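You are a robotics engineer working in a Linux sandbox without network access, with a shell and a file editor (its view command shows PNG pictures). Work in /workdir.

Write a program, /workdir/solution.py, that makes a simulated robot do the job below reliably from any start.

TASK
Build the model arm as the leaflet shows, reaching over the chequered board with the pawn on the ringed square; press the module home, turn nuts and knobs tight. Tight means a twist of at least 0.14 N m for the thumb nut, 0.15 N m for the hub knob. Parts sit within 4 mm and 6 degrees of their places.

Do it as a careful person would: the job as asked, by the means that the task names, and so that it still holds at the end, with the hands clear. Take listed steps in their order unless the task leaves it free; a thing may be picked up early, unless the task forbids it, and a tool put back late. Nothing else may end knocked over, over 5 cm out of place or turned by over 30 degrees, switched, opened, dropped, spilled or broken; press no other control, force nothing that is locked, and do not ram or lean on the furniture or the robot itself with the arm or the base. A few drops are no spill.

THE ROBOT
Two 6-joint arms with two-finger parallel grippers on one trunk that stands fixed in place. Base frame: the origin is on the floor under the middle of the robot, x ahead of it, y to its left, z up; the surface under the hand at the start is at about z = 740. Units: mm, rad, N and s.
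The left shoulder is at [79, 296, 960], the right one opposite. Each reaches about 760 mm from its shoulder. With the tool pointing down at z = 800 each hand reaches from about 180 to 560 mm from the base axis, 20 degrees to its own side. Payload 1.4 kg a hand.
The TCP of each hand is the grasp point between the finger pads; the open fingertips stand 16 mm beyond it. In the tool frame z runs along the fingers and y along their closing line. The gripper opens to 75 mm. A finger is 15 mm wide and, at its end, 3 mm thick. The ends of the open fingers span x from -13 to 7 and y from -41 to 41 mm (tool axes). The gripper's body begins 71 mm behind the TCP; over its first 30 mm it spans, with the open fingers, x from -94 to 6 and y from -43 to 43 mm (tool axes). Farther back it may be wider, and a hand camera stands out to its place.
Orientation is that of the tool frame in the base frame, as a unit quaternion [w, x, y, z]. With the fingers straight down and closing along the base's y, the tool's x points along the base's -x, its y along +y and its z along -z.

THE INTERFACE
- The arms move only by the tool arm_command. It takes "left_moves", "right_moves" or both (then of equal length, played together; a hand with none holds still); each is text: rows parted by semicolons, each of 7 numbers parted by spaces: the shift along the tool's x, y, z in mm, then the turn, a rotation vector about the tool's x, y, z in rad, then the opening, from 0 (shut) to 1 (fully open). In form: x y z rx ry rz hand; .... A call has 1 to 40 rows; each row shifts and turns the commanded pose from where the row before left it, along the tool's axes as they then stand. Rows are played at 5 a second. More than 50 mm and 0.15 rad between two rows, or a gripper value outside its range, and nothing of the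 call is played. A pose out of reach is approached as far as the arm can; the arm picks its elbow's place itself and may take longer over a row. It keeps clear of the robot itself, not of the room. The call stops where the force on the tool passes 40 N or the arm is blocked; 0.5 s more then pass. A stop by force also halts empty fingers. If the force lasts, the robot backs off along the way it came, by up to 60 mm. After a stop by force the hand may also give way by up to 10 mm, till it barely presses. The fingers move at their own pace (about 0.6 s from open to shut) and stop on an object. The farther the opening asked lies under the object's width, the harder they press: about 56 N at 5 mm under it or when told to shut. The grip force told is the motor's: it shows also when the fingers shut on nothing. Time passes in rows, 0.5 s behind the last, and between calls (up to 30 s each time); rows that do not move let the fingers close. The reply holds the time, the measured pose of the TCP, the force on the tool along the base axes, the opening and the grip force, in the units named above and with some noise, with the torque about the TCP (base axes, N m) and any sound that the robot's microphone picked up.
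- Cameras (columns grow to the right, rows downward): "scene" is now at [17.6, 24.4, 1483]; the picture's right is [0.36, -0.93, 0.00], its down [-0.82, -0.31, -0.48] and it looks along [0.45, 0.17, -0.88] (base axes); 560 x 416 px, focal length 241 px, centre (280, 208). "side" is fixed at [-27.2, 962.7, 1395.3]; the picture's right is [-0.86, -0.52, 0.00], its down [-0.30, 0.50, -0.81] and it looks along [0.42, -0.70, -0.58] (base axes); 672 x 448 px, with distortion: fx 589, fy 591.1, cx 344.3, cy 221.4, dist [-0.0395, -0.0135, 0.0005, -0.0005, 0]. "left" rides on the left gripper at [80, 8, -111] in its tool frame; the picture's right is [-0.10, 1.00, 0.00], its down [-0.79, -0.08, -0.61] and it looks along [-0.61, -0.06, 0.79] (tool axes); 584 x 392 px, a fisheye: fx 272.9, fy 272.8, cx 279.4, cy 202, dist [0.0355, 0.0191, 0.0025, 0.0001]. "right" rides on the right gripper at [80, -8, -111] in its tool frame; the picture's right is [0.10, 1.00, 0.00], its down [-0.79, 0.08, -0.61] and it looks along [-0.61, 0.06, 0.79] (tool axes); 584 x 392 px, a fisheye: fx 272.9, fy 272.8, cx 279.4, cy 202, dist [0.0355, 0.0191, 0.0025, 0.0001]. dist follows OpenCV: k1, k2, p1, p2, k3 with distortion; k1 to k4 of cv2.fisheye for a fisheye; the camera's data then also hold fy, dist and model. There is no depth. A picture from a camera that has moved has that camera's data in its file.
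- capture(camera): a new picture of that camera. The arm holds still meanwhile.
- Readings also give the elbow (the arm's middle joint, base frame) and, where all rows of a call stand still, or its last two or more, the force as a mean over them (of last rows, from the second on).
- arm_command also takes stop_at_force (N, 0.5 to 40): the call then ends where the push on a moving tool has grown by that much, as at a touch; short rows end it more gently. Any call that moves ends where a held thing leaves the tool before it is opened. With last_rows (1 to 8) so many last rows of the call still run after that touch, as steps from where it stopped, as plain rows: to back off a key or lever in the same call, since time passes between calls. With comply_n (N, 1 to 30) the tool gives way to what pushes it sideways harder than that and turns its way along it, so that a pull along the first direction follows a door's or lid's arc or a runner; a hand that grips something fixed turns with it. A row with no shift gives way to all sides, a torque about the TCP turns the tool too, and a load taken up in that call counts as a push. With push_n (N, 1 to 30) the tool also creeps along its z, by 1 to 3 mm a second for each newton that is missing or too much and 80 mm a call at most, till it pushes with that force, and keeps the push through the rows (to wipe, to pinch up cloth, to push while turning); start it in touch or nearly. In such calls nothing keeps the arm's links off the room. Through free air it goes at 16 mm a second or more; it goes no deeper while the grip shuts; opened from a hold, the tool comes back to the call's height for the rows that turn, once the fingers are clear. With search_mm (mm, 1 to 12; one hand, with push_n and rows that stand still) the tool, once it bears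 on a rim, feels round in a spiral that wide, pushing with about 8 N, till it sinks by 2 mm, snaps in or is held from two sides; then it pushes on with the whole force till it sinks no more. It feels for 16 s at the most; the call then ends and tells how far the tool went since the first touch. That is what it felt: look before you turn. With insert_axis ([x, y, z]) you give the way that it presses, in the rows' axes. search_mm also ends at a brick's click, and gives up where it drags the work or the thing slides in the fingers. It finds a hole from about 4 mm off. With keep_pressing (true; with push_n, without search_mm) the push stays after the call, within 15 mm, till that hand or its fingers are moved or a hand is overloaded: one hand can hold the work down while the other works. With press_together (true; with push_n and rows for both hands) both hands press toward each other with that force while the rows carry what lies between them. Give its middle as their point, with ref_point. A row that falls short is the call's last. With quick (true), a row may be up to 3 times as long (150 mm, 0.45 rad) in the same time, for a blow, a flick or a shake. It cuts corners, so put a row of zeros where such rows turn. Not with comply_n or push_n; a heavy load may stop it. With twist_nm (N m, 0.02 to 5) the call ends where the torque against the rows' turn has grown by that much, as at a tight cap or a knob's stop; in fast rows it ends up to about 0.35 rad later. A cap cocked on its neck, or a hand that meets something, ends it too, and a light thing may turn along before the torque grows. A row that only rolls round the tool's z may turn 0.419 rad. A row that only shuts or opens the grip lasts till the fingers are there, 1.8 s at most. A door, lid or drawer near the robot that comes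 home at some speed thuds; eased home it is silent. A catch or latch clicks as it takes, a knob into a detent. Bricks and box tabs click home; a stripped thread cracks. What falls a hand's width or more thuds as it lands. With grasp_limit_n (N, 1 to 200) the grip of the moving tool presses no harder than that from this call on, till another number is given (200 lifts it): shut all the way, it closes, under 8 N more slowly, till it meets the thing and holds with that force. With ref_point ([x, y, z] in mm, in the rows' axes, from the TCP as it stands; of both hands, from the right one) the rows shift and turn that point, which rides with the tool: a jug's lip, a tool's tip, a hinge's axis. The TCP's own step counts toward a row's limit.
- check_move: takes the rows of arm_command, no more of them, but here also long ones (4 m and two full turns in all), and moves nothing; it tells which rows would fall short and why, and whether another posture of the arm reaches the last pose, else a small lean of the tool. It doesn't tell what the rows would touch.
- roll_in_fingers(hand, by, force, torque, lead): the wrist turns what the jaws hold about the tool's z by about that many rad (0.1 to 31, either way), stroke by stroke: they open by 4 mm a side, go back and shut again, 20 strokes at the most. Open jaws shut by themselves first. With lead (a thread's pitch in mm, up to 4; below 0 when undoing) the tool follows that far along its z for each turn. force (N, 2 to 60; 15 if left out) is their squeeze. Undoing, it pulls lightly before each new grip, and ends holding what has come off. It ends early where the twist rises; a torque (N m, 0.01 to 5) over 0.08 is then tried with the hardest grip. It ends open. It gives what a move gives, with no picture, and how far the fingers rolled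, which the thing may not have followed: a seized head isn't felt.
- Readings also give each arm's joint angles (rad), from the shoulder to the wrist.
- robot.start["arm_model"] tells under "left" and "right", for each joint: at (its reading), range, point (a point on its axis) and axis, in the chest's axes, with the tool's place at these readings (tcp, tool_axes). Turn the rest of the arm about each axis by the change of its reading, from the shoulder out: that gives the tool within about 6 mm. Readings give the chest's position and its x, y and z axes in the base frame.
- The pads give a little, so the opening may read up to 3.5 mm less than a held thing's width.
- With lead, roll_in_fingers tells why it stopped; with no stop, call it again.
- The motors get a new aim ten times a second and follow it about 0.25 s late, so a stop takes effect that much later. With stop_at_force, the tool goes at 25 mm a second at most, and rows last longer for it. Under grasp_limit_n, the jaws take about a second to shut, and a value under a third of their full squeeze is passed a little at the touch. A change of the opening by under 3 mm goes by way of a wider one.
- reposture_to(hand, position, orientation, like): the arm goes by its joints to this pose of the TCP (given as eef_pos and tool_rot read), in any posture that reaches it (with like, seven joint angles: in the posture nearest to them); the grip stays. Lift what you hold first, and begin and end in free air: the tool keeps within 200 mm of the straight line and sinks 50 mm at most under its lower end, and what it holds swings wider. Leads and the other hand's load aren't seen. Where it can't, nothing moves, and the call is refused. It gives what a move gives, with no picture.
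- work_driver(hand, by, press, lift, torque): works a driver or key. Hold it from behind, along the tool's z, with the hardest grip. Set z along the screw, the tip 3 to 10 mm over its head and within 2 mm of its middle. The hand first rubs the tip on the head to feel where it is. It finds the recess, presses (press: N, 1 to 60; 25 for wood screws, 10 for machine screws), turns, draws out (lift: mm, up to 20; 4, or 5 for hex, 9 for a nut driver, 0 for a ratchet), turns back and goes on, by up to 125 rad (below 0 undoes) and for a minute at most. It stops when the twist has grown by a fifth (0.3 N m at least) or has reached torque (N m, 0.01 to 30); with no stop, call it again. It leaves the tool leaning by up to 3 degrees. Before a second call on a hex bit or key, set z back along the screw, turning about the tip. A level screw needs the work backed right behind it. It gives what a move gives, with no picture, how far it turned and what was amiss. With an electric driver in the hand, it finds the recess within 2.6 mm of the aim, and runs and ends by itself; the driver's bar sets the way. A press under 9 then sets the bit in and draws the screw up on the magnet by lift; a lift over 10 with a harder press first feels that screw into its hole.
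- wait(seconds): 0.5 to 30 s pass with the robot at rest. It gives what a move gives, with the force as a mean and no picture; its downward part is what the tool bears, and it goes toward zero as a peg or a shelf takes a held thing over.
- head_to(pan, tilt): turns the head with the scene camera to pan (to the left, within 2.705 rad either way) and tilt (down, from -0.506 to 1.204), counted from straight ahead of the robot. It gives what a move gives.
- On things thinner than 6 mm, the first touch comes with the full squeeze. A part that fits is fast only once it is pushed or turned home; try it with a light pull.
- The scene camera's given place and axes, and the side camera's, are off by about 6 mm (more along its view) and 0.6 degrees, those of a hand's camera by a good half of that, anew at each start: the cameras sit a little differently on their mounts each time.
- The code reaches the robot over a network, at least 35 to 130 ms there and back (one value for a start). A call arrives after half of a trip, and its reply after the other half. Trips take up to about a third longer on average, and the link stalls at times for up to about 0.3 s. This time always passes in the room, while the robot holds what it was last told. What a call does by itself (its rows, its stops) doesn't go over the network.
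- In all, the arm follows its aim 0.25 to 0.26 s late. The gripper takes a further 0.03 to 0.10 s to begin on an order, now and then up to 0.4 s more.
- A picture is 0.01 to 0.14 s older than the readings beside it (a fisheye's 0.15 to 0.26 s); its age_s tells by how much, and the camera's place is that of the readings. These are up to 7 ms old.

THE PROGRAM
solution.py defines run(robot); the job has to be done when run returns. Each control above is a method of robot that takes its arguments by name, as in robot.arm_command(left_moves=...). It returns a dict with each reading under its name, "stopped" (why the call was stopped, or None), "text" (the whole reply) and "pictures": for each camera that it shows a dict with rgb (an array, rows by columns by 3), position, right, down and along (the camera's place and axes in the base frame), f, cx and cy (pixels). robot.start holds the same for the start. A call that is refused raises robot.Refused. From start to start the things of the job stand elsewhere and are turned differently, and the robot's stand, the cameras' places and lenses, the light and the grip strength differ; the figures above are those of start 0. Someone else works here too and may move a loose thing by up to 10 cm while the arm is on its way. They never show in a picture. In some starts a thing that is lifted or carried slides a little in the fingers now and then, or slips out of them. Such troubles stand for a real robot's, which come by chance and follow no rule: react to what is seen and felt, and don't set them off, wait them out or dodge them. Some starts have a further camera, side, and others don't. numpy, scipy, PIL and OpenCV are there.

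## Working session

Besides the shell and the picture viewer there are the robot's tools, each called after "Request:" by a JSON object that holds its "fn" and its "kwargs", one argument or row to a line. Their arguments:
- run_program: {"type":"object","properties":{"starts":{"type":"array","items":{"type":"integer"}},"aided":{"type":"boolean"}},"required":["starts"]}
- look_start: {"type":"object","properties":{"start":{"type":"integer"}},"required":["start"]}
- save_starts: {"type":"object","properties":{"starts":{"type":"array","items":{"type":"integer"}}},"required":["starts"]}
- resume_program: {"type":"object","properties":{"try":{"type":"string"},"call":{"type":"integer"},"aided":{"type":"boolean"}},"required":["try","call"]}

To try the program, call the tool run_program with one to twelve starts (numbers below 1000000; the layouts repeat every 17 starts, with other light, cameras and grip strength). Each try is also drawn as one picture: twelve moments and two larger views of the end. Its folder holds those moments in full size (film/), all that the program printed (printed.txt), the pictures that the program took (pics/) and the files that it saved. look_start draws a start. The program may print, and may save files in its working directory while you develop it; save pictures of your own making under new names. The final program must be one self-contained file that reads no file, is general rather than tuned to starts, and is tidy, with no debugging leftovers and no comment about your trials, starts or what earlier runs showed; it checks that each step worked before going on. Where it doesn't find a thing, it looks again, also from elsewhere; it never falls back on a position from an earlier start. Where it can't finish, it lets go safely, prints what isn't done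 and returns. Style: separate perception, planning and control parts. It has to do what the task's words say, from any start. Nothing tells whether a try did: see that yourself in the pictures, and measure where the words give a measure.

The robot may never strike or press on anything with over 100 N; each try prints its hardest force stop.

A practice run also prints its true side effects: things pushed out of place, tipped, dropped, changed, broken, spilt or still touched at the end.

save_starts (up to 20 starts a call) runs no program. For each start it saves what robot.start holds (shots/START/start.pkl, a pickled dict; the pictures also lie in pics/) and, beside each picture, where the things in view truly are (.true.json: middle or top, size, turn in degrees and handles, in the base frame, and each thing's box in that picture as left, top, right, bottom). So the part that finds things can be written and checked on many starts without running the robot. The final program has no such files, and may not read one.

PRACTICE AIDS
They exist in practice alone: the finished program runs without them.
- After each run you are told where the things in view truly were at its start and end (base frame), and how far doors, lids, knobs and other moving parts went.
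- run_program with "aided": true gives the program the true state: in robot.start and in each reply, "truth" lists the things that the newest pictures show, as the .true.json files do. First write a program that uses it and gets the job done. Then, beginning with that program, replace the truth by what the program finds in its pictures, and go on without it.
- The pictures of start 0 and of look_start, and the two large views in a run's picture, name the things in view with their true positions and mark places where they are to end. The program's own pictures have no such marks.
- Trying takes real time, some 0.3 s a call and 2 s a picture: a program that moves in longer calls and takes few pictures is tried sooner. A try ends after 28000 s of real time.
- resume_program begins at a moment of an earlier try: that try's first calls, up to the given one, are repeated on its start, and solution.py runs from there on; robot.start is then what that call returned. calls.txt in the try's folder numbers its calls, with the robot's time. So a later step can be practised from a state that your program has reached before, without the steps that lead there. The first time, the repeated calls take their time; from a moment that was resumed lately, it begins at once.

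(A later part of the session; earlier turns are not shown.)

```bash
cd /workdir; cat src/j_builder.py | head -420
```

```text
# =============================================================================
# Control: handling the parts
# =============================================================================

FULL_GRIP = 200
SEATED, ALMOST_SEATED = 1.2, 3.0
WIDEST_CIRCLE = 7.6
PRESS_FORCES = (7, 14, 22)
TOUCH_FORCE = 4.0
TIGHT_TWIST = 0.22  # N m, well over what the nuts and knobs need
MOST_TURNS = 11
FAINT_SUPPORT = 0.33


class Fitter(Scout):
    """Picks parts up, feels them into their seats and turns them tight."""

    def landmarks(self, step):
        return dict.fromkeys(step.landmarks, SHAKE)

    # ----- picking up

    def berth(self, step):
        pose = self.belief.pose(step.name)
        if tilt_of(pose) > 30 * DEG:
            return Berth(pose)
        if STAND in self.world.shapes and norm(pose[:2, 3] - self.belief.pose(STAND)[:2, 3]) < 8:
            return Berth(pose, STAND_DEPTH)
        aside, height = self.world.misfit(step)[:2]
        return Berth(pose, max(step.entry + step.hurdle - height, 0) * (aside < 12))

    def pick(self, step, transfer):
        arms, belief, thing, side, grip = self.arms, self.belief, step.name, transfer.side, transfer.grip
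        self.tried_grips.append((side, grip))
        source = self.berth(step)
        rise = headroom(transfer.kind, grip, Berth(source.pose))
        self.travel(side, raised(source.pose @ transfer.approach, rise), transfer.pick_opening)
        self.confirm(step, source)
        goal = belief.pose(thing) @ transfer.approach
        if norm(goal[:2, 3] - belief.tool(side)[:2, 3]) > 3:
            arms.move(side, raised(goal, rise - 4))
        self.descend(goal, grounded=grip.tip < 3)
        self.shut_on(grip)
        self.attach(step, transfer)
        self.rise(source.depth + HOVER + 4, pace=10)

    def confirm(self, step, source):
        """Looks whether a part is still at its berth, and learns its pose there."""
        upsets = {STAND: on_table(8, 10)} if source.depth == STAND_DEPTH else {}
        fit = self.look({**upsets, step.name: on_table(8, 10)})[step.name]
        if not fit.good:
            self.world.lose(step.name, *upsets)
            raise Setback("the part is not where it was")
        change = step_between(source.pose, self.belief.pose(step.name))
        if norm(change[:3]) > 7 or norm(change[3:]) > 8 * DEG * max(step.kind.turns - 2, 1):
            raise Setback("the part has moved")

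    def descend(self, goal, grounded):
        """Lowers the open hand to a pose; `grounded` fingertips go on till they touch."""
        arms, side = self.arms, self.side
        for height in (8, 3.5, 0, 0):
            arms.move(side, raised(goal, height - 2.5 * (grounded and not height)), pace=10)
            offset = step_between(goal, self.belief.tool(side))
            log('  descend', sv(offset), arms.lift_force(side))  #DEV
            if offset[2] < (0.3 if grounded else 1.5):
                return
        if offset[2] > 2.5:
            raise Setback("the fingers have landed on something")

    def shut_on(self, grip):
        self.arms.set_opening(self.side, 0, grasp_limit_n=FULL_GRIP)
        log('  shut', self.arms.width(self.side), grip.width)  #DEV
        if not max(grip.width - 5, 1) < self.arms.width(self.side) < grip.width + 3:
            raise Setback("the fingers have missed the part")

    def attach(self, step, transfer):
        """Notes that a part now rides in a hand, squared and centred by the jaws."""
        belief, thing, side, grip = self.belief, step.name, transfer.side, transfer.grip
        tool = belief.tool(side)
        pose = belief.pose(thing) @ transfer.approach @ inverse(transfer.grasp)
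        middle = transform(pose @ inverse(transfer.kind.lie), (grip.x, grip.y, grip.tip + 3))
        across = pose[:3, :3] @ transfer.grasp[:3, 1]
        flat = grip.across != "any" and transfer.kind.turns != ROUND
        twist = np.cross(across, tool[:3, 1])
        pose = turned(pose, twist if flat else twist * (1, 1, 0), middle)
        pose = shifted(pose, -tool[:3, 1] * ((middle - tool[:3, 3]) @ tool[:3, 1]))
        belief.put(thing, pose, spread(0.01, 0.01), side, side)
        axes = np.c_[np.cross(tool[:3, 1], UP), tool[:3, 1], UP]
        rough = 3 if grip.swing or grip.roll else 1
        belief.loosen([thing], rough ** 2 * spread([1.0, 0.4, 0.7], [0.7, 1.0, 0.7 if flat else 2], axes), middle)
        self.held = thing

    # ----- putting in place

    def carry(self, pose, **options):
        """Takes the held part straight to a pose."""
        self.arms.move(self.side, self.tool_for(pose), **options)

    def tool_for(self, pose):
        return pose @ inverse(self.belief.poses[self.held])

    def offset_from(self, seat):
        return step_between(seat, self.belief.pose(self.held))

    def look_at_load(self, landmarks):
        tool = self.belief.tool(self.side)
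        lever = step_carrier(self.belief.pose(self.held)[:3, 3] - transform(tool, (0, 0, 10)))
        slip = lever @ spread([3, 0.4, 3], [2, 8, 3], tool) @ lever.T
        fit = self.look({**landmarks, self.held: slip})[self.held]
        if fit.support < FAINT_SUPPORT and fit.samples > 40:
            raise Setback("the part is not seen in the fingers")

    def set_down(self, step, pose, opening):
        """Puts the held part on the table."""
        self.travel(self.side, self.tool_for(raised(pose, HOVER + 4)))
        self.line_up(pose, 0)
        self.touch_down(pose)
        rest = lie_at(step.kind, pose).settled(self.belief.pose(step.name))
        self.release(step, opening, rest, on_table(2, 3), None)

    def rake_in(self, step, side, tools):
        """Draws a bar that lies out of reach some way over the table with the shut fingertips."""
        arms, source = self.arms, self.berth(step)
        log(' rake', side, tools[1][:3, 3] - tools[0][:3, 3], tools[0][:3, 2], tools[0][:3, 0])  #DEV
        self.travel(side, lifted(self.belief.reach(side), tools[0], tools[0][2, 3] + HOVER + 6, np.inf), 0)
        self.confirm(step, source)
        first, last = (shifted(tool, (self.belief.pose(step.name) - source.pose)[:3, 3]) for tool in tools)
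        with contextlib.suppress(OutOfReach):
            arms.move(side, raised(first, HOVER))
            self.descend(first, grounded=True)
            for tool in straight(first, last, np.arange(1, 5) / 4):
                arms.move(side, tool, pace=6)
                log('  rake', sv(step_between(tool, self.belief.tool(side))), arms.lift_force(side))  #DEV
                check(self, step.name)  #DEV
        arms.relax(side)
        self.rise(20)
        self.belief.put(step.name, shifted(source.pose, (last - first)[:3, 3] * (0.6, 0.6, 0)), on_table(10, 10))
        self.world.lose(step.name)
        self.seek(step)

    def release(self, step, opening, pose, doubt, base, depth=0.0):
        """Lets go of the held part, which then has this pose, and lifts the hand clear of it."""
        tips = transform(self.belief.tool(self.side), (0, 0, FINGERTIP))[2] - 5
        self.arms.relax(self.side)
        self.belief.put(step.name, pose, doubt, base)
        self.held = None
        self.arms.set_opening(self.side, opening)
        self.rise(max(step.kind.shape.at(pose).height, pose[2, 3] + depth) + HOVER - tips, rest=1)

    def insert(self, step, pose, opening):
        """Brings the held part over its seat, turned as this pose is, feels it in and lets go."""
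        world = self.world
        turn = nearest_turn(step.kind, world.seat(step), pose)
        self.arms.heard_snap = False
        for _ in range(4):
            with contextlib.suppress(OutOfReach):
                if self.offer(step, turn):
                    break
            self.arms.relax(self.side)
            self.rise(max(step.entry + step.hurdle + HOVER - self.offset_from(world.seat(step))[2], 0), pace=8)
            self.belief.loosen([self.held], spread(0.3, 0.7))
            world.jostle(step.base)
        else:
            raise Setback("the part does not go in")
        if step is not STOWING:
            world.mounted.append(step.name)
        self.release(step, opening, raised(world.seat(step), step.drive * (step.kind in SCREWED)),
                     spread([0.7, 0.7, 0.7], [1, 1, 2]), step.base, step.entry + step.hurdle)
        world.jostle(step.base)

    def offer(self, step, turn):
        """Makes one try at getting the held part on to its seat; tells whether it has got there."""
        self.travel(self.side, self.vantage(step, self.world.seat(step) @ turn))
        self.look_at_load(self.landmarks(step))
        check(self, step.name)  #DEV
        seat = self.world.seat(step) @ turn
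        self.line_up(seat @ level_pose(z=step.entry), step.hurdle)
        if not step.entry:
            self.touch_down(seat)
            return True
        return (self.feel_in(step.kind, seat @ level_pose(z=step.drive), step.entry - step.drive)
                and (step.kind is not MODULE or self.press_home(seat)))

    def vantage(self, step, seat):
        """A tool pose that has the held part over its seat and the seat's rim or pins in view."""
        side = self.side
        marks = self.world.all_but(step.name).edges[:, :3]
        local = transform(inverse(seat), marks)
        marks = marks[(np.abs(local[:, 2] - step.entry) < 3) & (norm(local[:, :2]) < step.kind.shape.radius + 3)]
        width = round(self.arms.width(side))
        return self.planner(step.name).vantage(
            side, self.tool_for(raised(seat, step.entry + step.hurdle + HOVER)), hand_hull(width) + self.load(),
            hand_shape(width) + self.load(), self.belief.poses[CAMERAS[side]], marks)

    def line_up(self, mouth, hurdle):
        """Brings the held part over the mouth, and lowers it, correcting, till it is about to touch."""
        for _ in range(2):
            if norm(self.offset_from(mouth)[:2]) > 4:
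                self.carry(raised(mouth, hurdle + HOVER - 2))
        for height in (6, 4, 2.5, 2, 1.5):
            self.carry(raised(mouth, height))
            offset = self.offset_from(mouth)
            log('  line', sv(offset), self.arms.lift_force(self.side))  #DEV
            check(self, self.held, False)  #DEV
            touching = offset[2] < 0.8 or height < 4 and self.arms.lift_force(self.side) > TOUCH_FORCE
            if touching or offset[2] < 4 and norm(offset[:2]) < 0.9:
                break

    def touch_down(self, pose):
        """Lowers the held part till it has a pose or bears on what is under it."""
        for depth in (3.5, 5.5):
            if self.offset_from(pose)[2] > SEATED and self.arms.lift_force(self.side) < TOUCH_FORCE:
                self.carry(raised(pose, -depth), pace=4, free=False)
                log('  touch', sv(self.offset_from(pose)), self.arms.lift_force(self.side))  #DEV

    def feel_in(self, kind, seat, entry):
        """Lowers the held part, and rubs it round in widening circles where it sticks.

        On the rim the hand corrects its aim; once the part is in, the hand gives way to it.
        """
        lowest = self.offset_from(seat)[2]
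        radius, force, aim = 0.0, 0.0, np.zeros(3)
        for _ in range(30):
            way = 1 if radius else min(7 if lowest > entry - 1 else 12, lowest + 3.5)
            end = self.rub(kind, shifted(seat @ level_pose(z=lowest - way), aim), radius, force)
            offset = transform(inverse(seat), self.belief.pose(self.held)[:3, 3])
            astray = seat[:3, :2] @ offset[:2]
            sunk, lowest = lowest - offset[2], min(lowest, offset[2])
            inside, push = lowest < entry - 2.5, self.arms.lift_force(self.side)
            log('  feel r%.1f' % radius, sv(self.offset_from(seat)), push, force, aim)  #DEV
            check(self, self.held, False)  #DEV
            if inside and norm(astray) > 4.5 + 0.4 * radius:
                return False
            if lowest < SEATED or lowest < ALMOST_SEATED and radius > 2:
                return True
            aim += 0.5 * (astray - 0.3 * end - aim) if inside else 0.4 * (0.7 * end - astray)
            if sunk > (2 if radius else 0.55 * way):
                radius = force = 0.0
            elif not radius and push < 1.2 and force < 0.5:
                force += 0.8
            else:
                force = np.clip(force + 0.4 * ((2.2 if inside else 1.2) - push), 0.8, 4)
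                radius = max(radius + 1, 1.5)
            if radius > WIDEST_CIRCLE:
                break
        return kind in SCREWED and inside

    def rub(self, kind, pose, radius, force):
        """Presses the held part toward a pose, circling and twisting; returns where the circle ends."""
        arms, side = self.arms, self.side
        centre = stepped(arms.command_for(side, self.tool_for(pose)), force * arms.sag(side, pose[:3, 3]))
        if not radius:
            arms.glide(side, centre, 4)
            return np.zeros(3)
        pivot = centre[:3, 3] + pose[:3, 3] - self.tool_for(pose)[:3, 3]
        twist = min(0.45 * radius / kind.shape.radius, 8 * DEG) * (kind.turns != ROUND)
        angles = 8.8 * radius + 0.88 * np.arange(10)
        shifts = radius * np.c_[np.cos(angles), np.sin(angles), 0 * angles]
        arms.play({side: [shifted(turned(centre, UP * twist * np.sin(1.37 * angle), pivot), shift)
                          for angle, shift in zip(angles, shifts)]})
        return shifts[-1]

    def press_home(self, seat):
        """Presses the held part harder and harder till it snaps in."""
        arms, side = self.arms, self.side
        for force in PRESS_FORCES:
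            if not arms.heard_snap:
                arms.glide(side, stepped(arms.reading(side), force * arms.sag(side, seat[:3, 3])), 6)
                log('  press', force, sv(self.offset_from(seat)), arms.reply[side + '_force'])  #DEV
        return arms.heard_snap

    # ----- turning

    def screw(self, step):
        """Turns a nut or knob down, stroke by stroke, till it is tight on two strokes running."""
        arms, world = self.arms, self.world
        grip = Grip(0, 0, "y", step.kind.grips[0].width, 6.5)
        seat = levelled(world.seat(step))
        side, first, angle = self.planner(step.name).stroke(grip, seat)
        if not angle:
            raise Setback("there is no room to turn it")
        log(' stroke', side, angle / DEG, np.arccos(-first[2, 2]) / DEG)  #DEV
        grasp, opening = inverse(seat) @ first, grip.width + 2 * STROKE_GAP
        pace = min(0.4, 22 / (44 + 200 * norm(first[:2, 2])))
        self.travel(side, raised(first, 26), opening)
        resisted = False
        for stroke in range(int(2 * np.pi * MOST_TURNS / angle)):
            if stroke % 5 == 0:
                world.jostle((*step.landmarks, BOARD)[0])
                self.look(self.landmarks(step))
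                seat[:3, 3] = world.seat(step)[:3, 3]
            if stroke == 0:
                arms.move(side, raised(seat @ grasp, 20))
                self.descend(seat @ grasp, False)
            self.settle(seat @ grasp)
            self.shut_on(grip)
            stopped = self.turn(seat, grasp, *((min(angle, 0.9), 0.1) if resisted else (angle, pace)))
            check(self, step.base)  #DEV
            arms.set_opening(side, opening)
            if stopped and resisted:
                self.belief.put(step.name, world.seat(step), spread(0.5, 1), step.base)
                return self.rise(26, rest=1)
            resisted = stopped
            self.turn_back(seat, grasp, pace)
        raise Setback("it does not get tight")

    def settle(self, goal):
        """Corrects the hand's pose if it has come to rest too far from the goal."""
        for _ in range(2):
            offset = step_between(goal, self.belief.tool(self.side))
            log('  settle', sv(offset))  #DEV
            if norm(offset[:3]) < 2.5:
                return
            self.arms.move(self.side, goal)

    def turn(self, seat, grasp, angle, pace):
        """Turns the shut hand clockwise about the seat; tells whether the twist has stopped it."""
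        tools = [seat @ level_pose(z=-1.5 * share, yaw=-share * angle) @ grasp
                 for share in eased(int(angle / pace) + 1)]
        try:
            self.arms.play({self.side: [self.arms.command_for(self.side, tool) for tool in tools]},
                           quick=pace > ROW_TURN, twist_nm=TIGHT_TWIST)
        except OutOfReach:
            pass
        except Setback as stop:
            if "torque grew" in str(stop):
                return True
            if "left the tool" not in str(stop):
                raise
        log('  turned', self.arms.width(self.side), sv(step_between(tools[-1], self.belief.tool(self.side))), self.arms.reply[self.side + '_torque'][2])  #DEV
        return False

    def turn_back(self, seat, grasp, pace):
        """Swings the open hand back round the seat to where its strokes begin."""
        arms, side = self.arms, self.side
        angle = wrap(-yaw_of(inverse(seat) @ self.belief.tool(side) @ inverse(grasp)) - 2) + 2
        tools = [seat @ level_pose(yaw=(share - 1) * angle) @ grasp for share in eased(int(abs(angle) / pace) + 1)]
        with contextlib.suppress(OutOfReach):
            arms.play({side: [arms.command_for(side, tool) for tool in tools]}, quick=True)
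            arms.retrim(side, 0.5)

    def straighten(self, step):
        """Turns a link, within the play of its hub, to the way that the leaflet shows it."""
        arms, belief, thing = self.arms, self.belief, step.name
        straight_pose = belief.pose(thing) @ level_pose(yaw=-self.world.skew(thing))
        transfer = self.planner(thing).transfer(step.kind, Berth(belief.pose(thing)), Berth(straight_pose))
        log(' straighten', thing, self.world.skew(thing) / DEG, transfer and (transfer.side, transfer.grip))  #DEV
        if not transfer or transfer.grip.askew:
            return
        side = transfer.side
        self.travel(side, raised(belief.pose(thing) @ transfer.grasp, 30), transfer.pick_opening)
        self.look({thing: SHAKE})
        self.descend(belief.pose(thing) @ transfer.grasp, False)
        self.shut_on(transfer.grip)
        goal = belief.pose(thing) @ level_pose(yaw=-self.world.skew(thing)) @ transfer.grasp
        goal[2, 3] = belief.tool(side)[2, 3]
        for _ in range(3):
            arms.move(side, goal)
            log('  twisted', sv(step_between(goal, belief.tool(side))), arms.reply[side + '_torque'][2])  #DEV
        arms.relax(side)
        arms.set_opening(side, transfer.pick_opening)
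        self.world.move(thing, belief.pose(thing) @ level_pose(yaw=-self.world.skew(thing)), on_table(0.3, 2))
        self.rise(30, rest=1)
        self.look({thing: SHAKE})
        log(' skew', self.world.skew(thing) / DEG)  #DEV
        check(self, thing)  #DEV


# =============================================================================
# Control: the job
# =============================================================================

ATTEMPTS = 8
MOST_MOVES = 6
HARD_PICKUP = 4.5
GROSS_MISFIT = np.array([4.5, 5.0, 8 * DEG])
LARGEST_SKEW = 1.5 * DEG


class Builder(Fitter):
    """Takes the leaflet's steps in their order, and takes each up again till it has worked."""

    def planner_when_due(self, step):
        """A planner for a step's part, with the parts of all earlier steps in their places."""
        earlier = [other for other in STEPS[:STEPS.index(step)] if other.name not in self.world.mounted]
        planner = self.planner(step.name, *(other.name for other in earlier))
        model = joined(other.kind.shape.at(self.world.leaflet_seat(other.name)) for other in earlier)
        return Planner(planner.reaches, planner.things + model)

    def draw_nearer(self, step):
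        """Rakes a bar in for as long as that makes it easier to pick up."""
        for _ in range(MOST_MOVES * (step.kind in BARS)):
            planner, source = self.planner(step.name), self.berth(step)
            pickup = planner.transfer(step.kind, source, None)
            if pickup and pickup.cost < HARD_PICKUP:
                return
            cost, side, tools = planner.rake(step.kind, source.pose)
            log(' rake?', pickup and pickup.cost, cost)  #DEV
            if not side or pickup and cost > pickup.cost - 0.5:
                return
            self.rake_in(step, side, tools)

    def fetch(self, step):
        """Brings a part nearer beforehand if the growing model would make it hard to pick up."""
        self.draw_nearer(step)
        source, now, later = self.berth(step), self.planner(step.name), self.planner_when_due(step)
        kind = lie_at(step.kind, source.pose)
        pickup = now.transfer(kind, source, None)
        if not pickup or kind is not step.kind:
            return
        when_due = later.transfer(kind, source, None, pickup.cost + 0.5)
        if when_due and not later.is_tight(when_due, source):
            return
        target = Berth(self.world.leaflet_seat(step.name), step.entry + step.hurdle)
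        for leg in now.detour(kind, source, target, self.world.table, later)[:1]:
            log('== fetch', step.name, leg.side, leg.cost, leg.grip, leg.target.pose[:3, 3])  #DEV
            self.pick(step, leg)
            self.set_down(step, leg.target.pose, leg.release_opening)

    def place(self, step):
```

```bash
cd /workdir; sed -n 420,569p src/j_builder.py; cat src/i_hands.py
```

```text
    def place(self, step):
        """Takes a part to its seat; if need be, it is first stood up or put down on the way."""
        world, thing = self.world, step.name
        self.draw_nearer(step)
        for _ in range(MOST_MOVES):
            source, target = self.berth(step), Berth(world.seat(step), step.entry + step.hurdle)
            planner, kind = self.planner(thing), lie_at(step.kind, source.pose)
            fallen = step.kind not in (kind, MODEL_GRIPPER)
            route = planner.righting(kind, source, world.table) if fallen else planner.route(kind, source, target, world.table)
            log('==', thing, 'FALLEN' * fallen, [(t.side, round(t.cost, 1), tuple(round(x, 2) if isinstance(x, float) else x for x in vars(t.grip).values()), round(np.arcsin(-(kind.lie @ t.grasp)[2, 0]) / DEG)) for t in route])  #DEV
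            if not route:
                break
            leg = route[0]
            self.pick(step, leg)
            if len(route) == 1 and not fallen:
                return self.insert(step, leg.target.pose, leg.release_opening)
            self.set_down(step, leg.target.pose, leg.release_opening)
            if kind is not step.kind:
                world.lose(thing)
                self.seek(step)
        raise Setback("no hand can take it to its place")

    def inspect(self, step):
        """Looks whether a part is on its seat, in case of doubt also from other sides."""
        world, thing = self.world, step.name
        point, best = world.seat(step)[:3, 3], 0.0
        drive = np.array([0, step.drive / 2, 0])
        for aside in (0, 70, -70):
            if aside and not self.overlook(self.side, point, aside, 10):
                continue
            fit = self.look({**self.landmarks(step), thing: spread([2, 2, 4], [4, 4, 5])})[thing]
            log(' misfit', fit.good, world.misfit(step) / (1, 1, DEG))  #DEV
            check(self, thing)  #DEV
            best = max(best, fit.support)
            seated = (np.abs(world.misfit(step) - drive) < GROSS_MISFIT + drive).all()
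            if seated and best > GOOD_SUPPORT - 0.08 * bool(aside):
                return
        world.mounted.remove(thing)
        if best < GOOD_SUPPORT:
            world.lose(thing)
        raise Setback("the part does not sit right")

    def note_drop(self, step):
        """Works out where to look for a part that has left the fingers."""
        world, self.held = self.world, None
        if world.misfit(step)[0] < 6:
            self.belief.put(step.name, world.seat(step) @ level_pose(z=step.drive), spread(1, 2), step.base)
            world.mounted.append(step.name)
        elif self.berth(step).depth == STAND_DEPTH:
            self.belief.put(step.name, raised(self.belief.pose(STAND), STAND_FLOOR), spread(1, 2), STAND)
        else:
            world.lose(step.name)

    def recover(self, step, setback):
        """Leaves the working hand empty and clear after a setback."""
        arms, side = self.arms, self.side
        if side:
            arms.relax(side)
            if self.held and arms.width(side) < 1.5:
                self.note_drop(step)
            if not self.held and not arms.openings[side]:
                arms.set_opening(side, min(arms.width(side) + 12, FULL_OPENING))
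            self.rise(self.berth(step).depth + 5 if self.held else 25)
        if isinstance(setback, BoardLost):
            self.refind_board()
        if self.held:
            self.put_aside(step)

    def put_aside(self, step):
        """Puts the held part down where it can be picked up anew."""
        width = round(self.arms.width(self.side))
        opening, grasp = min(width + 12, FULL_OPENING), inverse(self.belief.poses[self.held])
        if step.kind is MODEL_GRIPPER and STAND in self.world.shapes:
            reach = self.belief.reach(self.side)
            poses = self.world.seat(STOWING) @ [level_pose(yaw=yaw) for yaw in (0, np.pi)]
            costs = reach_cost(reach, poses @ grasp, STAND_DEPTH + HOVER)
            if costs.min() < np.inf:
                return self.insert(STOWING, poses[costs.argmin()], opening)
        spot = self.planner(self.held).resting_place(step.kind, self.side, grasp, width, self.world.table)
        if spot is None:
            raise Setback("there is no room to put the part down")
        self.set_down(step, spot.pose, opening)

    def persist(self, action, step):
        """Does something with a step's part, and after a setback does it again."""
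        trouble = None
        self.tried_grips.clear()
        for _ in range(ATTEMPTS):
            try:
                if trouble:
                    self.recover(step, trouble)
                if step.name not in self.world.shapes:
                    self.seek(step)
                return action(step)
            except Setback as setback:
                trouble = setback
                log('SETBACK', step.name, setback)  #DEV
        raise trouble

    def attempt(self, action, step):
        """Does something that the job can go on without."""
        try:
            self.persist(action, step)
        except Setback as setback:
            self.recover(step, setback)

    def mount(self, step):
        if step.name not in self.world.mounted:
            self.place(step)
        if step.kind in SCREWED:
            self.screw(step)
        else:
            self.inspect(step)

    def true_up(self):
        """Straightens the links that are mounted."""
        for step in [step for step in STEPS if step.kind in LINKS and step.name in self.world.mounted] * 3:
            if abs(self.world.skew(step.name)) > LARGEST_SKEW:
                self.attempt(self.straighten, step)

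    def take_step(self, step):
        if step is STEPS[0] or step.kind is UPPER_ARM:
            for later in STEPS[STEPS.index(step) + 1:]:
                if later.name in self.world.shapes:
                    self.attempt(self.fetch, later)
        self.persist(self.mount, step)
        if step.kind is HUB_KNOB or step is STEPS[-1]:
            self.true_up()

    def withdraw(self, step, setback):
        """Puts down what is held and takes the hands clear, as far as that can be done."""
        for action in (lambda: self.recover(step, setback), self.park):
            try:
                action()
            except Setback as trouble:
                print(f"Could not withdraw fully: {trouble}.")


def run(robot):
    builder, remaining = Builder(robot), list(STEPS)
    try:
        builder.survey()
        while remaining:
            builder.take_step(remaining[0])
            print(f"In place: {remaining.pop(0).name}.")
        builder.park()
        print("The model arm is built.")
    except Setback as setback:
        print(f"Stopped: {setback}. Not done: {', '.join(step.name for step in remaining) or 'parking'}.")
        builder.withdraw(STEP_OF.get(builder.held, STEPS[-1]), setback)
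# =============================================================================
# Control: looking and moving about
# =============================================================================

# Poses of a hand as bearing (degrees, outward), radius, height and lean (degrees).
PARKED = (35, 290, 935, -8)
INNER_LOOKOUTS = ((-38, 420, 930, 8), (-35, 520, 930, 22), (-45, 290, 930, -8), (-5, 290, 930, -8))
OUTER_LOOKOUTS = ((-5, 420, 930, 8), (-10, 520, 930, 22), (25, 520, 930, 22), (30, 420, 930, 8), PARKED)
HEAD_POSES = ((0.1, 0.95), (-0.15, 1.05), (0.35, 0.85))
NUDGE = on_table(3, 1.5)
SHAKE = spread([1.5, 1.5, 1], [2, 2, 3])


class BoardLost(Setback):
    """The baseboard is not where it was."""


class Scout:
    """Moves the hands through free air, one at a time, and finds things with their cameras."""

    def __init__(self, robot):
        self.robot = robot
        self.arms = Arms(robot)
        self.belief = self.arms.belief
        self.world = World(self.belief)
        self.side = None
        self.held = None
        self.tried_grips = []

    def planner(self, *without):
        return Planner({side: self.belief.reach(side) for side in SIDES}, self.world.all_but(*without),
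                       self.tried_grips)

    def load(self):
        """The held part's shape in the tool frame."""
        return self.world.shapes[self.held].at(self.belief.poses[self.held]) if self.held else Shape()

    def travel(self, side, goal, opening=None):
        """Takes a hand, with what it holds, to a pose; the other hand makes way first."""
        if self.side not in (None, side):
            self.park()
        self.side = side
        hull = hand_hull(round(max(self.arms.width(side), opening or 0))) + self.load()
        if opening is not None:
            self.arms.openings[side] = opening
        for _ in range(3):
            corners = self.planner(self.held).path(side, self.belief.tool(side), goal, hull, PATH_GAP)
            if corners is None:
                break
            with contextlib.suppress(OutOfReach):
                return self.arms.follow(side, corners, goal)
        raise Setback("there is no free way")

    def park(self):
        if self.side:
            self.travel(self.side, self.lookout(self.side, PARKED))
            self.side = None

    def rise(self, height, **options):
        """Lifts the working hand straight up, leaning it if that is beyond its reach."""
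        tool = self.belief.tool(self.side)
        goal = raised(tool, height)
        if self.belief.reach(self.side).margin(goal) < 0:
            goal = lifted(self.belief.reach(self.side), tool, goal[2, 3], np.inf)
        self.arms.trims[self.side][2] += 3
        with contextlib.suppress(OutOfReach):
            self.arms.move(self.side, goal, **options)

    def capture(self, camera):
        return self.robot.capture(camera=camera)["pictures"][camera]

    def look(self, upsets):
        """Takes a picture with the working hand, and fits the baseboard and other things to it.

        `upsets` gives for each thing the covariance of a step that it may have made.
        """
        view, fits = View(self.capture(self.side)), {}
        for thing, upset in {BOARD: NUDGE, **upsets}.items():
            self.world.aim(view, self.side, self.arms.width(self.side))
            fits[thing] = self.world.observe(view, self.side, thing, upset)
            if fits[BOARD].samples > 300 and fits[BOARD].support < 0.42:
                raise BoardLost("the baseboard is not where it was")
        return fits

    def snapshot(self, side, upset=None):
        """A picture with all that it takes to aim it later; the baseboard in it is put to use now."""
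        shot = View(self.capture(side)), side, self.arms.width(side), self.belief.postures[side]
        self.world.observe(self.world.aim(*shot), side, BOARD, upset)
        return shot

    def lookout(self, side, place):
        return self.arms.kinematics[side].pose_at(*place)

    def scan(self, finder):
        """The pose that a finder first makes out as the head looks round, or None."""
        for pan, tilt in HEAD_POSES:
            self.robot.head_to(pan=pan, tilt=tilt)
            pose = finder(View(self.capture("scene")))
            if pose is not None:
                return pose
        return None

    def survey(self):
        """Finds the baseboard and the parts, and learns the arms' errors on the way."""
        arms, world = self.arms, self.world
        unsure = [side for side in SIDES
                  if not world.mount_camera(side, self.robot.start["pictures"][side], arms.width(side))]
        arms.sweep({side: self.lookout(side, PARKED) for side in SIDES})
        for side in unsure:
            world.mount_camera(side, self.capture(side), arms.width(side))
        board = self.scan(find_baseboard)
        if board is None:
            raise Setback("the baseboard is nowhere to be seen")
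        leaflet = self.scan(lambda view: find_leaflet(view, board))
        world.add(BOARD, BASEBOARD.shape, board, on_table(8, 1.0))
        rounds = [((side,), place) for side in SIDES for place in INNER_LOOKOUTS]
        shots = []
        for sides, place in rounds + [(SIDES, place) for place in OUTER_LOOKOUTS]:
            arms.sweep({side: self.lookout(side, place) for side in sides})
            shots += [self.snapshot(side) for side in sides]
        views = [world.aim(*shot) for shot in shots]
        if leaflet is not None:
            world.scenery = LEAFLET_SHAPE.at(self.belief.pose(BOARD) @ inverse(board) @ leaflet)
        table_map = TableMap(views, world.all_but())
        world.table = table_map.table
        missing = world.find(views, STEPS)
        world.scenery += table_map.clutter(world.all_but())
        log('missing', [step.name for step in missing])  #DEV

    def overlook(self, side, point, aside=0.0, back=40.0):
        """Takes a hand high above and somewhat short of a point, if it can get there."""
        reach, obstacles = self.belief.reach(side), self.planner(self.held).obstacles
        hull = hand_hull(FULL_OPENING) + self.load()
        offset = point - reach.arm.base
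        radius = np.clip(norm(offset[:2]) - back, 270, 540)
        bearing = (np.arctan2(offset[1], offset[0]) + aside / radius) / DEG * np.sign(reach.arm.base[1])
        tool = reach.arm.pose_at(bearing, radius, 0, np.interp(radius, (290, 420, 540), (-8, 8, 24)))
        for height in (890, 930, 970, 1010):
            pose = lifted(reach, tool, height, np.inf)
            if reach.margin(pose) > LEAST_MARGIN and obstacles.gap(hull, pose, 25) >= 25:
                self.travel(side, pose, None if self.held else FULL_OPENING)
                return True
        return False

    def refind_board(self):
        """Finds the baseboard anew, with all that is mounted on it."""
        self.park()
        belief, board = self.belief, self.scan(find_baseboard)
        self.world.move(BOARD, belief.pose(BOARD) if board is None else board, on_table(10, 1.5))
        for side in SIDES:
            if side == belief.carriers.get(self.held, side) and self.overlook(side, belief.pose(BOARD)[:3, 3]):
                self.snapshot(side, NUDGE)

    def seek(self, step):
        """Looks for a lost part, first round where it was last seen and then all over the table."""
        point = self.world.last_seen.get(step.name, self.belief.pose(BOARD)[:3, 3])
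        near = [(side, point, *offsets) for side in sorted(SIDES, key=lambda side: norm(
            point - self.arms.kinematics[side].base))[:1] for offsets in ((70, 20), (0, 120), (-70, 20))]
        everywhere = [(side, self.lookout(side, place)[:3, 3], 0, 0)
                      for side in SIDES for place in INNER_LOOKOUTS + OUTER_LOOKOUTS]
        shots = []
        for lookouts in (near, everywhere):
            shots += [self.snapshot(side, NUDGE) for side, *place in lookouts if self.overlook(side, *place)]
            if shots and not self.world.find([self.world.aim(*shot) for shot in shots], [step], fallen=True):
                log('found', step.name, self.belief.pose(step.name)[:3, 3], self.belief.pose(step.name)[:3, 2])  #DEV
                return
        raise Setback("the part is nowhere to be seen")
```

```bash
cd /workdir; cat src/d_x_finding.py src/e_world.py; cat dev.py
```

```text
# =============================================================================
# Perception: finding the parts on the table
# =============================================================================

CELL = 2.5
MAP_CORNER, MAP_SIZE = np.array([130.0, -800.0]), (320, 640)


def round_kernel(radius):
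    size = 2 * int(radius / CELL) + 1
    return cv2.getStructuringElement(cv2.MORPH_ELLIPSE, (size, size))


def footprint(shape, corner=MAP_CORNER, size=MAP_SIZE):
    """A mask of the cells under a placed shape; rows run along x and columns along y."""
    mask = np.zeros(size, np.uint8)
    for corners in shape.solids:
        cells = np.rint((corners[:, :2] - corner)[:, ::-1] / CELL * 16).astype(np.int32)
        cv2.fillConvexPoly(mask, cv2.convexHull(cells), 1, shift=4)
    return mask


def sight(view, points):
    """How good (0 to about 1) a view's line of sight to points on the table is."""
    offset = view.eye - points
    return (offset[..., 2] / norm(offset)) ** 2 * (300 / np.maximum(norm(offset), 200)) ** 2


class TableMap:
    """The table from above, merged from the three best views of each cell."""

    def __init__(self, views, known=Shape()):
        self.views, self.known = views, known
        cells = np.moveaxis(np.indices(MAP_SIZE), 0, -1)
        self.points = np.dstack([MAP_CORNER + CELL * cells, np.full(MAP_SIZE, TABLE_Z + 7)])
        layers = np.zeros((3, *MAP_SIZE, 5), np.float32)
        for view in views:
            layer = self._layer(view, known)
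            for kept in layers:
                better = layer[..., 4] > kept[..., 4]
                kept[better], layer[better] = layer[better], kept[better]
        merged = np.median(np.where(layers[..., 4:] > 0.3 * layers[0, ..., 4:], layers, layers[0]), 0)
        self.hsv = cv2.cvtColor(merged[..., :3].copy(), cv2.COLOR_RGB2HSV)
        self.detail = merged[..., 3] * (layers[0, ..., 4] > 0.12)
        self.seen = layers[0, ..., 4] > 0

    def _layer(self, view, known):
        """Colour relative to the table's, amount of detail, and sight."""
        pixels = view.project(self.points).astype(np.float32)
        free = cv2.remap(view.free_pixels(known), pixels, None, cv2.INTER_NEAREST)
        quality = sight(view, self.points) * view.contains(pixels) * free
        colour = view.colours(pixels)
        near = colour[quality >= 0.12 * quality.max()][::7]
        greyish = near[(near.min(1) > 0.6 * near.max(1)) & (near.max(1) > 60)]
        grey = np.median(greyish if len(greyish) else near, 0) + 1
        detail = cv2.remap(view.detail, pixels, None, cv2.INTER_LINEAR) * (quality > 0)
        detail = cv2.erode(cv2.dilate(detail, round_kernel(7.5)), round_kernel(10))
        return np.dstack([colour / grey, detail / 255, quality]).astype(np.float32)

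    @cached_property
    def table(self):
        """A mask of the table's top."""
        grey = ((self.hsv[..., 1] < 0.2) & (self.hsv[..., 2] > 0.5) & self.seen).astype(np.uint8)
        grey = cv2.morphologyEx(grey | footprint(self.known), cv2.MORPH_OPEN, round_kernel(10))
        grey = cv2.morphologyEx(grey, cv2.MORPH_CLOSE, round_kernel(20))
        outlines, _ = cv2.findContours(grey, cv2.RETR_EXTERNAL, cv2.CHAIN_APPROX_SIMPLE)
        cv2.drawContours(grey, outlines, -1, 1, cv2.FILLED)
        wide = cv2.morphologyEx(grey, cv2.MORPH_OPEN, np.ones((91, 91)),
                                borderType=cv2.BORDER_CONSTANT, borderValue=0)
        outlines, _ = cv2.findContours(wide, cv2.RETR_EXTERNAL, cv2.CHAIN_APPROX_SIMPLE)
        if not outlines:
            return grey
        return cv2.fillConvexPoly(0 * grey, cv2.convexHull(max(outlines, key=cv2.contourArea)), 1)

    def likeness(self, colours):
        hue, saturation, brightness = np.moveaxis(self.hsv, -1, 0)
        best = np.zeros(MAP_SIZE, np.float32)
        for hues, saturations, brightnesses in colours:
            beyond = [(np.abs(wrap(hue - np.mean(hues), 360)) - np.ptp(hues) / 2) / 12,
                      np.abs(saturation - saturation.clip(*saturations)) / 0.2,
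                      np.abs(brightness - brightness.clip(*brightnesses)) / 0.3]
            best = np.maximum(best, 1 - np.max(beyond, 0), dtype=np.float32)
        return best

    def likely_places(self, kind, evidence, count):
        """Scores and poses at which the kind's footprint best covers a map of evidence."""
        shape = kind.resting
        half = int(shape.radius / CELL) + 7
        best, best_yaw = np.full(MAP_SIZE, -1.0), np.zeros(MAP_SIZE)
        centred = level_pose(*-shape.middle[:2])
        for yaw in np.linspace(0, np.pi, 1 if kind.turns > 2 else min(half, 30), endpoint=False):
            inside = footprint(shape.at(level_pose(yaw=yaw) @ centred), -CELL * half, (2 * half + 1,) * 2)
            ring = cv2.dilate(inside, round_kernel(15)) - cv2.dilate(inside, round_kernel(CELL))
            score = cv2.filter2D(evidence, -1, inside / inside.sum() - 0.8 * ring / ring.sum())
            best_yaw[score > best] = yaw
            best = np.maximum(best, score)
        peaks = np.argwhere((best >= cv2.dilate(best, round_kernel(15))) & (best > 0.12))
        peaks = sorted(map(tuple, peaks), key=lambda cell: -best[cell])[:count]
        return [(best[cell], level_pose(*self.points[cell][:2], TABLE_Z, best_yaw[cell]) @ centred)
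                for cell in peaks]

    def clutter(self, known):
        """Blocks over whatever stands on the table and is none of the known things."""
        unknown = ((self.detail > 0.6) & (cv2.erode(self.table, round_kernel(20)) > 0)
                   & (cv2.dilate(footprint(known), round_kernel(15)) == 0)
                   & ((self.hsv[..., 1] > 0.25) | (self.hsv[..., 2] > 0.9))).astype(np.uint8)
        unknown = cv2.morphologyEx(unknown, cv2.MORPH_CLOSE, round_kernel(10))
        unknown = cv2.morphologyEx(unknown, cv2.MORPH_OPEN, round_kernel(15))
        blocks = []
        for outline in cv2.findContours(unknown, cv2.RETR_EXTERNAL, cv2.CHAIN_APPROX_SIMPLE)[0]:
            centre, radius = cv2.minEnclosingCircle(outline)
            width = 2 * CELL * radius
            blocks.append(cone(*MAP_CORNER + CELL * np.flip(centre), TABLE_Z, TABLE_Z + 60, width, width))
        return joined(blocks)


def best_views(views, point, others, count):
    usable = [view for view in views if view.contains(view.project(point), 12)
              and not view.hand.hides(point[None], view.eye, 3)[0]
              and not others.hides(point[None], view.eye, 0)[0]]
    return sorted(usable, key=lambda view: -sight(view, point))[:count]


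def examine(views, kind, frame, others, shift, yaw_step):
    """The kind's best fit near a place, tried at turns of a step apart, over the best views."""
    shape = kind.resting
    middle = transform(frame, shape.middle)
    views = best_views(views, middle, others, 3)
    starts = []
    for view, yaw in itertools.product(views[:1], np.arange(0, 359.0 / kind.turns, yaw_step) * DEG):
        start = turned(frame, UP * yaw, middle)
        lever = step_carrier(start[:3, 3] - middle)
        doubt = lever @ spread([shift, shift, 1], [0.1, 0.1, 3 if yaw_step > 90 else yaw_step / 3]) @ lever.T
        starts += search(view, shape, start, doubt, others, 1)
    doubt = spread([1.5, 1.5, 1], [0.2, 0.2, min(3, 90 / shape.radius)])
    best = Fit(frame, doubt, 0.0, 0, 0.0)
    for _, start in sorted(starts, key=lambda entry: -entry[0])[:3]:
        first = refine(views[0], shape, start, doubt, others)
        if first.support > max(best.support - 0.1, 0.3):
            fits = [first] + [locate(view, shape, first.pose, doubt, others, 1) for view in views[1:]]
            samples = [fit.samples + 1 for fit in fits]
            support = np.average([fit.support for fit in fits], weights=samples)
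            if support > best.support:
                best = Fit(kind.settled(first.pose @ kind.lie), doubt, support, max(samples), 0.0)
    return best


def find_parts(table_map, table, wanted, thorough, fallen):
    """Kind and pose of as many of the wanted parts as stand on the table or, if `fallen`, lie there."""
    views, others = table_map.views, table_map.known
    free = (cv2.dilate(footprint(others), round_kernel(CELL)) == 0) * cv2.erode(table, round_kernel(15))
    candidates = []
    for kind in dict.fromkeys(wanted):
        likeness = table_map.likeness(kind.colours)
        evidence = np.maximum(likeness, 0.6 * thorough) * table_map.detail * free
        shift = (5 if thorough else 3) + kind.shape.height / 15
        yaw_step = 30 if thorough or kind.shape.radius < 44 else 180
        for lie in lies_of(kind) if fallen else [kind]:
            for _, place in table_map.likely_places(lie, evidence, wanted.count(kind) + 3 + 4 * thorough):
                fit = examine(views, lie, place, others, shift, yaw_step)
                if fit.support > 0.52:
                    cells = footprint(kind.shape.at(fit.pose))
                    size = 0.25 * np.log(fit.samples) if fallen else 0.05 * np.log(kind.shape.radius)
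                    log('   candidate', lies_of(kind).index(lie), fit.support, fit.samples, fit.pose[:3, 3]) if fallen else 0  #DEV
                    candidates.append((fit.support + 0.3 * cv2.mean(likeness, cells)[0] + size, kind, fit.pose, cells))
    wanted, found, taken = list(wanted), [], np.zeros(MAP_SIZE, np.uint8)
    for _, kind, pose, cells in sorted(candidates, key=lambda entry: -entry[0]):
        if kind in wanted and (cells & taken).sum() < 0.2 * cells.sum():
            wanted.remove(kind)
            found.append((kind, pose))
            taken |= cells
    return found


def find_baseboard(view):
    table_map = TableMap([view])
    wood = cv2.morphologyEx(table_map.likeness(BASEBOARD.colours), cv2.MORPH_CLOSE, round_kernel(15))
    places = table_map.likely_places(BASEBOARD, wood * table_map.table, 5)
    fit = max((examine([view], BASEBOARD, place, Shape(), 10, 180) for _, place in places),
              key=lambda fit: fit.support, default=None)
    return fit.pose if fit and fit.support > 0.5 else None


def find_leaflet(view, board):
    """The pose of the leaflet, which leans on its easel behind the baseboard."""
    guesses = [level_pose(board[0, 3] + behind, board[1, 3], TABLE_Z, yaw * DEG)
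               for behind in (150, 220, 290) for yaw in (-12, 0, 12)]
    doubt = spread([30, 40, 1], [0.3, 1.5, 5])
    fit = max((locate(view, LEAFLET_SHAPE, guess, doubt) for guess in guesses),
              key=lambda fit: fit.support)
    return fit.pose if fit.support > 0.5 else None
# =============================================================================
# Perception: keeping track of the things
# =============================================================================

CAMERAS = {side: f"{side} camera" for side in SIDES}
GOOD_SUPPORT = 0.5


def on_table(shift, turn_deg):
    """Covariance of a step that keeps a thing flat on what it stands on."""
    return spread([shift, shift, 0.05], [0.03, 0.03, turn_deg])


def model_doubt(shape, pose, eye):
    """How far a fit may be off because the shape's sizes are not exact."""
    ray = transform(pose, shape.middle) - eye
    doubt = spread(0.15, 0.03 + 10 / shape.radius ** 1.15)
    doubt[:3, :3] += np.outer(ray, ray) * (0.12 / shape.radius) ** 2
    return doubt


class World:
    """The things on the table, with the belief about where they are."""

    def __init__(self, belief):
        self.belief = belief
        self.shapes, self.last_seen = {}, {}
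        self.mounted = [BOARD]
        self.scenery = Shape()
        self.table = np.zeros(MAP_SIZE, np.uint8)

    def add(self, thing, shape, pose, doubt, moves_with=None):
        self.shapes[thing] = shape
        self.belief.put(thing, pose, doubt, moves_with)

    def lose(self, *things):
        for thing in things:
            self.last_seen[thing] = transform(self.belief.pose(thing), self.shapes.pop(thing).middle)

    def all_but(self, *things):
        return joined([self.scenery] + [shape.at(self.belief.pose(thing))
                                        for thing, shape in self.shapes.items() if thing not in things])

    def find(self, views, steps, fallen=False):
        """Enters the parts of these steps that the views show; returns the other steps."""
        steps = list(steps)
        for thorough in (False, True):
            if steps:
                wanted = [LOADED_STAND if step.kind is MODEL_GRIPPER and STAND not in self.shapes
                          else step.kind for step in steps]
                found = find_parts(TableMap(views, self.all_but()), self.table, wanted, thorough, fallen)
                for kind, pose in sorted(found, key=lambda entry: -entry[1][1, 3]):
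                    self._enter(steps.pop(wanted.index(kind)), kind, pose)
                    wanted.remove(kind)
        return steps

    def _enter(self, step, kind, pose):
        doubt = on_table(4, 3 + 100 / kind.shape.radius * (kind.turns != ROUND))
        if kind is LOADED_STAND:
            self.add(STAND, STAND_SHAPE, pose, doubt)
            self.add(step.name, step.kind.shape, raised(pose, STAND_FLOOR), spread(0.5, [1, 1, 3]), STAND)
        else:
            self.add(step.name, kind.shape, pose, doubt)

    def riders(self, thing):
        """A thing with all that is mounted on it."""
        return [thing] + [rider for other in self.mounted if other != BOARD and STEP_OF[other].base == thing
                          for rider in self.riders(other)]

    def move(self, thing, pose, doubt):
        """A thing has gone to about this pose, with all that is mounted on it."""
        riders, motion = self.riders(thing), pose @ inverse(self.belief.pose(thing))
        self.belief.poses.update({rider: motion @ self.belief.pose(rider) for rider in riders})
        self.belief.loosen(riders, doubt)

    def jostle(self, thing):
        """A mounted part, and each of those that bear it, may have moved within its play."""
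        bearer = thing
        while bearer in STEP_OF:
            step = STEP_OF[bearer]
            self.belief.loosen(self.riders(bearer), spread([0.3, 0.3, 0.1], [0.25, 0.25, 0.7]))
            self.belief.measure(bearer, step.base, self.belief.pose(step.base) @ step.seat,
                                spread([1.8, 1.8, 1.2], [2.5, 2.5, 9]))
            bearer = step.base
        self.belief.loosen(self.riders(BOARD), on_table(0.15, 0.05))

    def mount_camera(self, side, picture, opening):
        """Works out how a hand's camera sits, from where it shows the fingers."""
        view, tool = View(picture), self.belief.postures[side].pose
        fit = locate(view, finger_outline(opening), tool, spread([2.5, 2.5, 4], 0.35, view.pose), count=4)
        seen = fit.support > GOOD_SUPPORT
        mount = inverse(fit.pose if seen else tool) @ view.pose
        tool = self.belief.tool(side)
        self.belief.put(CAMERAS[side], tool @ mount, spread(0.01, 0.01), side, side)
        self.belief.loosen([CAMERAS[side]], spread(0.5 if seen else 3, 0.3), tool[:3, 3])
        log('mount', side, fit.support)  #DEV
        return seen

    def aim(self, view, side, opening, posture=None):
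        """Gives a hand's view the pose that it is now believed to have been taken from."""
        tool = self.belief.tool(side, posture)
        view.pose = tool @ self.belief.poses[CAMERAS[side]]
        view.hand = hand_shape(opening).at(tool)
        return view

    def observe(self, view, side, thing, upset=None):
        """Corrects the belief about a thing, if the view shows it; returns the fit.

        `upset` is the covariance of a step that the thing may or may not have made.
        """
        belief, camera, shape = self.belief, CAMERAS[side], self.shapes[thing]
        pose, others = belief.pose(thing), self.all_but(thing)
        doubt = belief.doubt(thing, camera) + model_doubt(shape, pose, view.eye)
        fit = locate(view, shape, pose, doubt, others, 3)
        enough = 16 if thing != BOARD else 800 if np.trace(doubt[:3, :3]) > 30 else 150
        far = locate(view, shape, pose, doubt + upset, others, 4) if upset is not None else fit
        log('  see', thing, '%.2f/%.2f n%d s%.0f' % (fit.support, far.support, fit.samples, fit.surprise), sv(step_between(pose, fit.pose)), sv(step_between(pose, far.pose)) if far.support > fit.support + 0.03 else '')  #DEV
        if far.samples >= enough and far.support > max(fit.support + self.wariness(thing, far), GOOD_SUPPORT) or (
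                upset is not None and fit.surprise > 25 and far.support > GOOD_SUPPORT):
            belief.loosen(self.riders(thing), upset)
            fit, doubt = far, doubt + upset
            log('  UPSET', thing)  #DEV
        fit.good = fit.samples >= enough and fit.support > GOOD_SUPPORT + 0.05 * (thing == BOARD)
        note_fit(view, thing, fit)  #DEV
        if fit.good:
            belief.learn(thing, camera, doubt, fit.pose, fit.covariance)
        return fit

    def wariness(self, thing, fit):
        """How much more support than the expected pose a fit needs to show that a thing has moved."""
        if thing not in self.mounted:
            return 0.06
        chance, step = 0.04 + (fit.samples + 1) ** -0.5, STEP_OF.get(thing)
        if thing == BOARD or step.kind in LINKS:
            return chance
        astray = norm(transform(inverse(self.seat(step)) @ fit.pose, UP * step.entry)[:2])
        return chance + np.interp(astray, (2, 4), (0, 0.15))

    def seat(self, step):
        """The pose that a step's part is to have."""
        seat = self.belief.pose(step.base) @ step.seat
        if len(step.pins) == 1:
            seat[:2, 3] = transform(self.belief.pose(*step.pins), HORN.shape.middle)[:2]
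        elif step.pins:
            first, second = (transform(self.belief.pose(thing), UP * self.shapes[thing].height)
                             for thing in step.pins)
            seat = level_pose(*(first + second)[:2] / 2, seat[2, 3], np.arctan2(*(second - first)[1::-1]))
        return seat

    def misfit(self, step):
        """How far a part is from its seat: sideways, upward and in tilt."""
        offset = inverse(self.seat(step)) @ self.belief.pose(step.name)
        return np.array([norm(offset[:2, 3]), offset[2, 3], tilt_of(offset)])

    def leaflet_seat(self, thing):
        return self.belief.pose(BOARD) @ leaflet_pose(thing)

    def skew(self, thing):
        """How far a part is turned from the way that the leaflet shows it."""
        return wrap(yaw_of(self.belief.pose(thing)) - yaw_of(self.leaflet_seat(thing)))
import glob,pickle,os,sys,time,json
os.environ.setdefault('OPENBLAS_NUM_THREADS','1')
for _f in sorted(glob.glob('/workdir/src/*.py')): exec(compile(open(_f).read(),_f,'exec'))
from mont import mont
np.set_printoptions(suppress=True,precision=2,linewidth=170)
def shots(f):
    o=[];h=open(f,'rb')
    while True:
        try:o.append(pickle.load(h))
        except Exception: return o
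def overlay(view,shapes,others=None,size=500,pad=12,gamma=0.7,box_=None):
    others=others or Shape()
    px=[view.visible_edges(s,others)[1] for s in shapes]; a=np.concatenate(px)
    if len(a)==0: a=np.array([[0,0],[583,391.]])
    c=(a.min(0)+a.max(0))/2; h=(a.max(0)-a.min(0)).max()/2+pad
    if box_ is not None: c,h=np.array(box_[:2],float),box_[2]
    s=size/(2*h); M=np.array([[s,0,size/2-s*c[0]],[0,s,size/2-s*c[1]]])
    im=cv2.warpAffine(view.image,M,(size,size),flags=cv2.INTER_CUBIC)
    im=np.ascontiguousarray((255*(im.clip(0,255)/255)**gamma).astype(np.uint8)[...,::-1])
    for p,col in zip(px,[(0,255,0),(255,0,255),(255,255,0),(0,0,255)]*9):
        for u in p@M[:,:2].T+M[:,2]: cv2.circle(im,tuple(np.rint(u*16).astype(int)),12,col,-1,cv2.LINE_AA,4)
    return im
def sv(step): return np.r_[step[:3],step[3:]/DEG].round(2)
def record(d):
    R=shots(d+'/rec.pkl'); fs=sorted((int(os.path.basename(f).split('_')[0]),f) for f in glob.glob(d+'/pics/*.png'))
    caps=[c for c in R if c['name']=='capture']
    for c,(i,f) in zip(caps,fs[len(fs)-len(caps):]): c['file']=f
    return pickle.load(open(d+'/start.pkl','rb')),R
def picture(d,c):
    (k,p),=c['reply']['pictures'].items(); return k,dict(p,rgb=cv2.imread(c['file'])[...,::-1])

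_LOG={}
def log(*a):
    a=[str(x).replace('np.float64','') if isinstance(x,list) else x for x in a]
    if 'f' in _LOG:
        R=_LOG['R']; print('%d t%.0f'%(R.n,R.last['t']),*[np.round(x,2) if isinstance(x,float) else ('['+' '.join('%.1f'%y for y in x)+']') if isinstance(x,np.ndarray) and x.ndim==1 else x for x in a],file=_LOG['f'],flush=True)
def note_fit(view,thing,fit):
    if 'g' in _LOG: pickle.dump((_LOG['R'].n,thing,view.pose,fit.pose,fit.support,view.hand.solids),_LOG['g']); _LOG['g'].flush()
def start_log(robot):
    from rec import Rec
    R=Rec(robot); _LOG.update(R=R,f=open('log.txt','w'),g=open('fits.pkl','wb'),h=open('errs.pkl','wb')); R.log=log; return R

OPT={}
TRUE_NAME={BOARD:'chequered baseboard','pawn':'model pawn','battery':'battery pack','shoulder horn':'servo horn','elbow horn':'servo horn','first counterweight':'counterweight','second counterweight':'counterweight'}
def truth_of(b,thing):
    T=[t for t in b.robot.truth if t['name']==TRUE_NAME.get(thing,thing)]
    m=transform(b.belief.pose(thing),b.world.shapes[thing].middle)
    return min(T,key=lambda t:norm(m-t['centre'])) if T else None
def check(b,thing,show=True):
    """Logs belief minus truth, both relative to the baseboard."""
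    if 'f' not in _LOG or not getattr(b.robot,'truth',None) or thing not in b.world.shapes: return
    t,tb=truth_of(b,thing),truth_of(b,BOARD)
    if not t or not tb: return
    if thing==BOARD: return log('   truth board',tb['centre'],tb['yaw'],tb['tilt'])
    B=b.belief.pose(BOARD); TB=level_pose(*tb['centre'][:2],740,tb['yaw']*DEG)
    P=TB@inverse(B)@b.belief.pose(thing); m=transform(P,b.world.shapes[thing].middle); k=[s for s in STEPS if s.name==thing][0].kind
    e=np.r_[m-t['centre'],wrap(yaw_of(P)/DEG-t['yaw'],360/k.turns)*(k.turns!=ROUND)]
    ray=unit(transform(b.belief.pose(thing),b.world.shapes[thing].middle)-b.belief.pose(CAMERAS[b.side])[:3,3])
    pickle.dump((b.robot.n,thing,b.held==thing,e,ray,t,tb),_LOG['h']); _LOG['h'].flush()
    if show: log('   truth',thing,'err',e,'in board',transform(inverse(TB),t['centre']),'yaw',wrap(t['yaw']-tb['yaw'],360),'tilt',t['tilt'],'board',tb['centre'][:2],tb['yaw'])
def save_state(b,i):
    r=b.robot; b.robot=b.arms.robot=None
    pickle.dump((i,b.__dict__),open('state_%d.pkl'%r.n,'wb')); b.robot=b.arms.robot=r; log('STATE',r.n,i)
def load_state(f,R):
    i,d=pickle.load(open(f,'rb')); b=Builder.__new__(Builder); b.__dict__.update(d); b.robot=b.arms.robot=R
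    SH={s.name:s.kind.shape for s in STEPS}|{BOARD:BASEBOARD.shape,STAND:STAND_SHAPE}
    b.world.shapes={k:SH[k] for k in b.world.shapes}; return i,b

def quaternion_pose(position, quaternion):
    w, *vector = quaternion
    return make_pose(position, rotation(unit(vector) * 2 * np.arctan2(norm(vector), w)))
```

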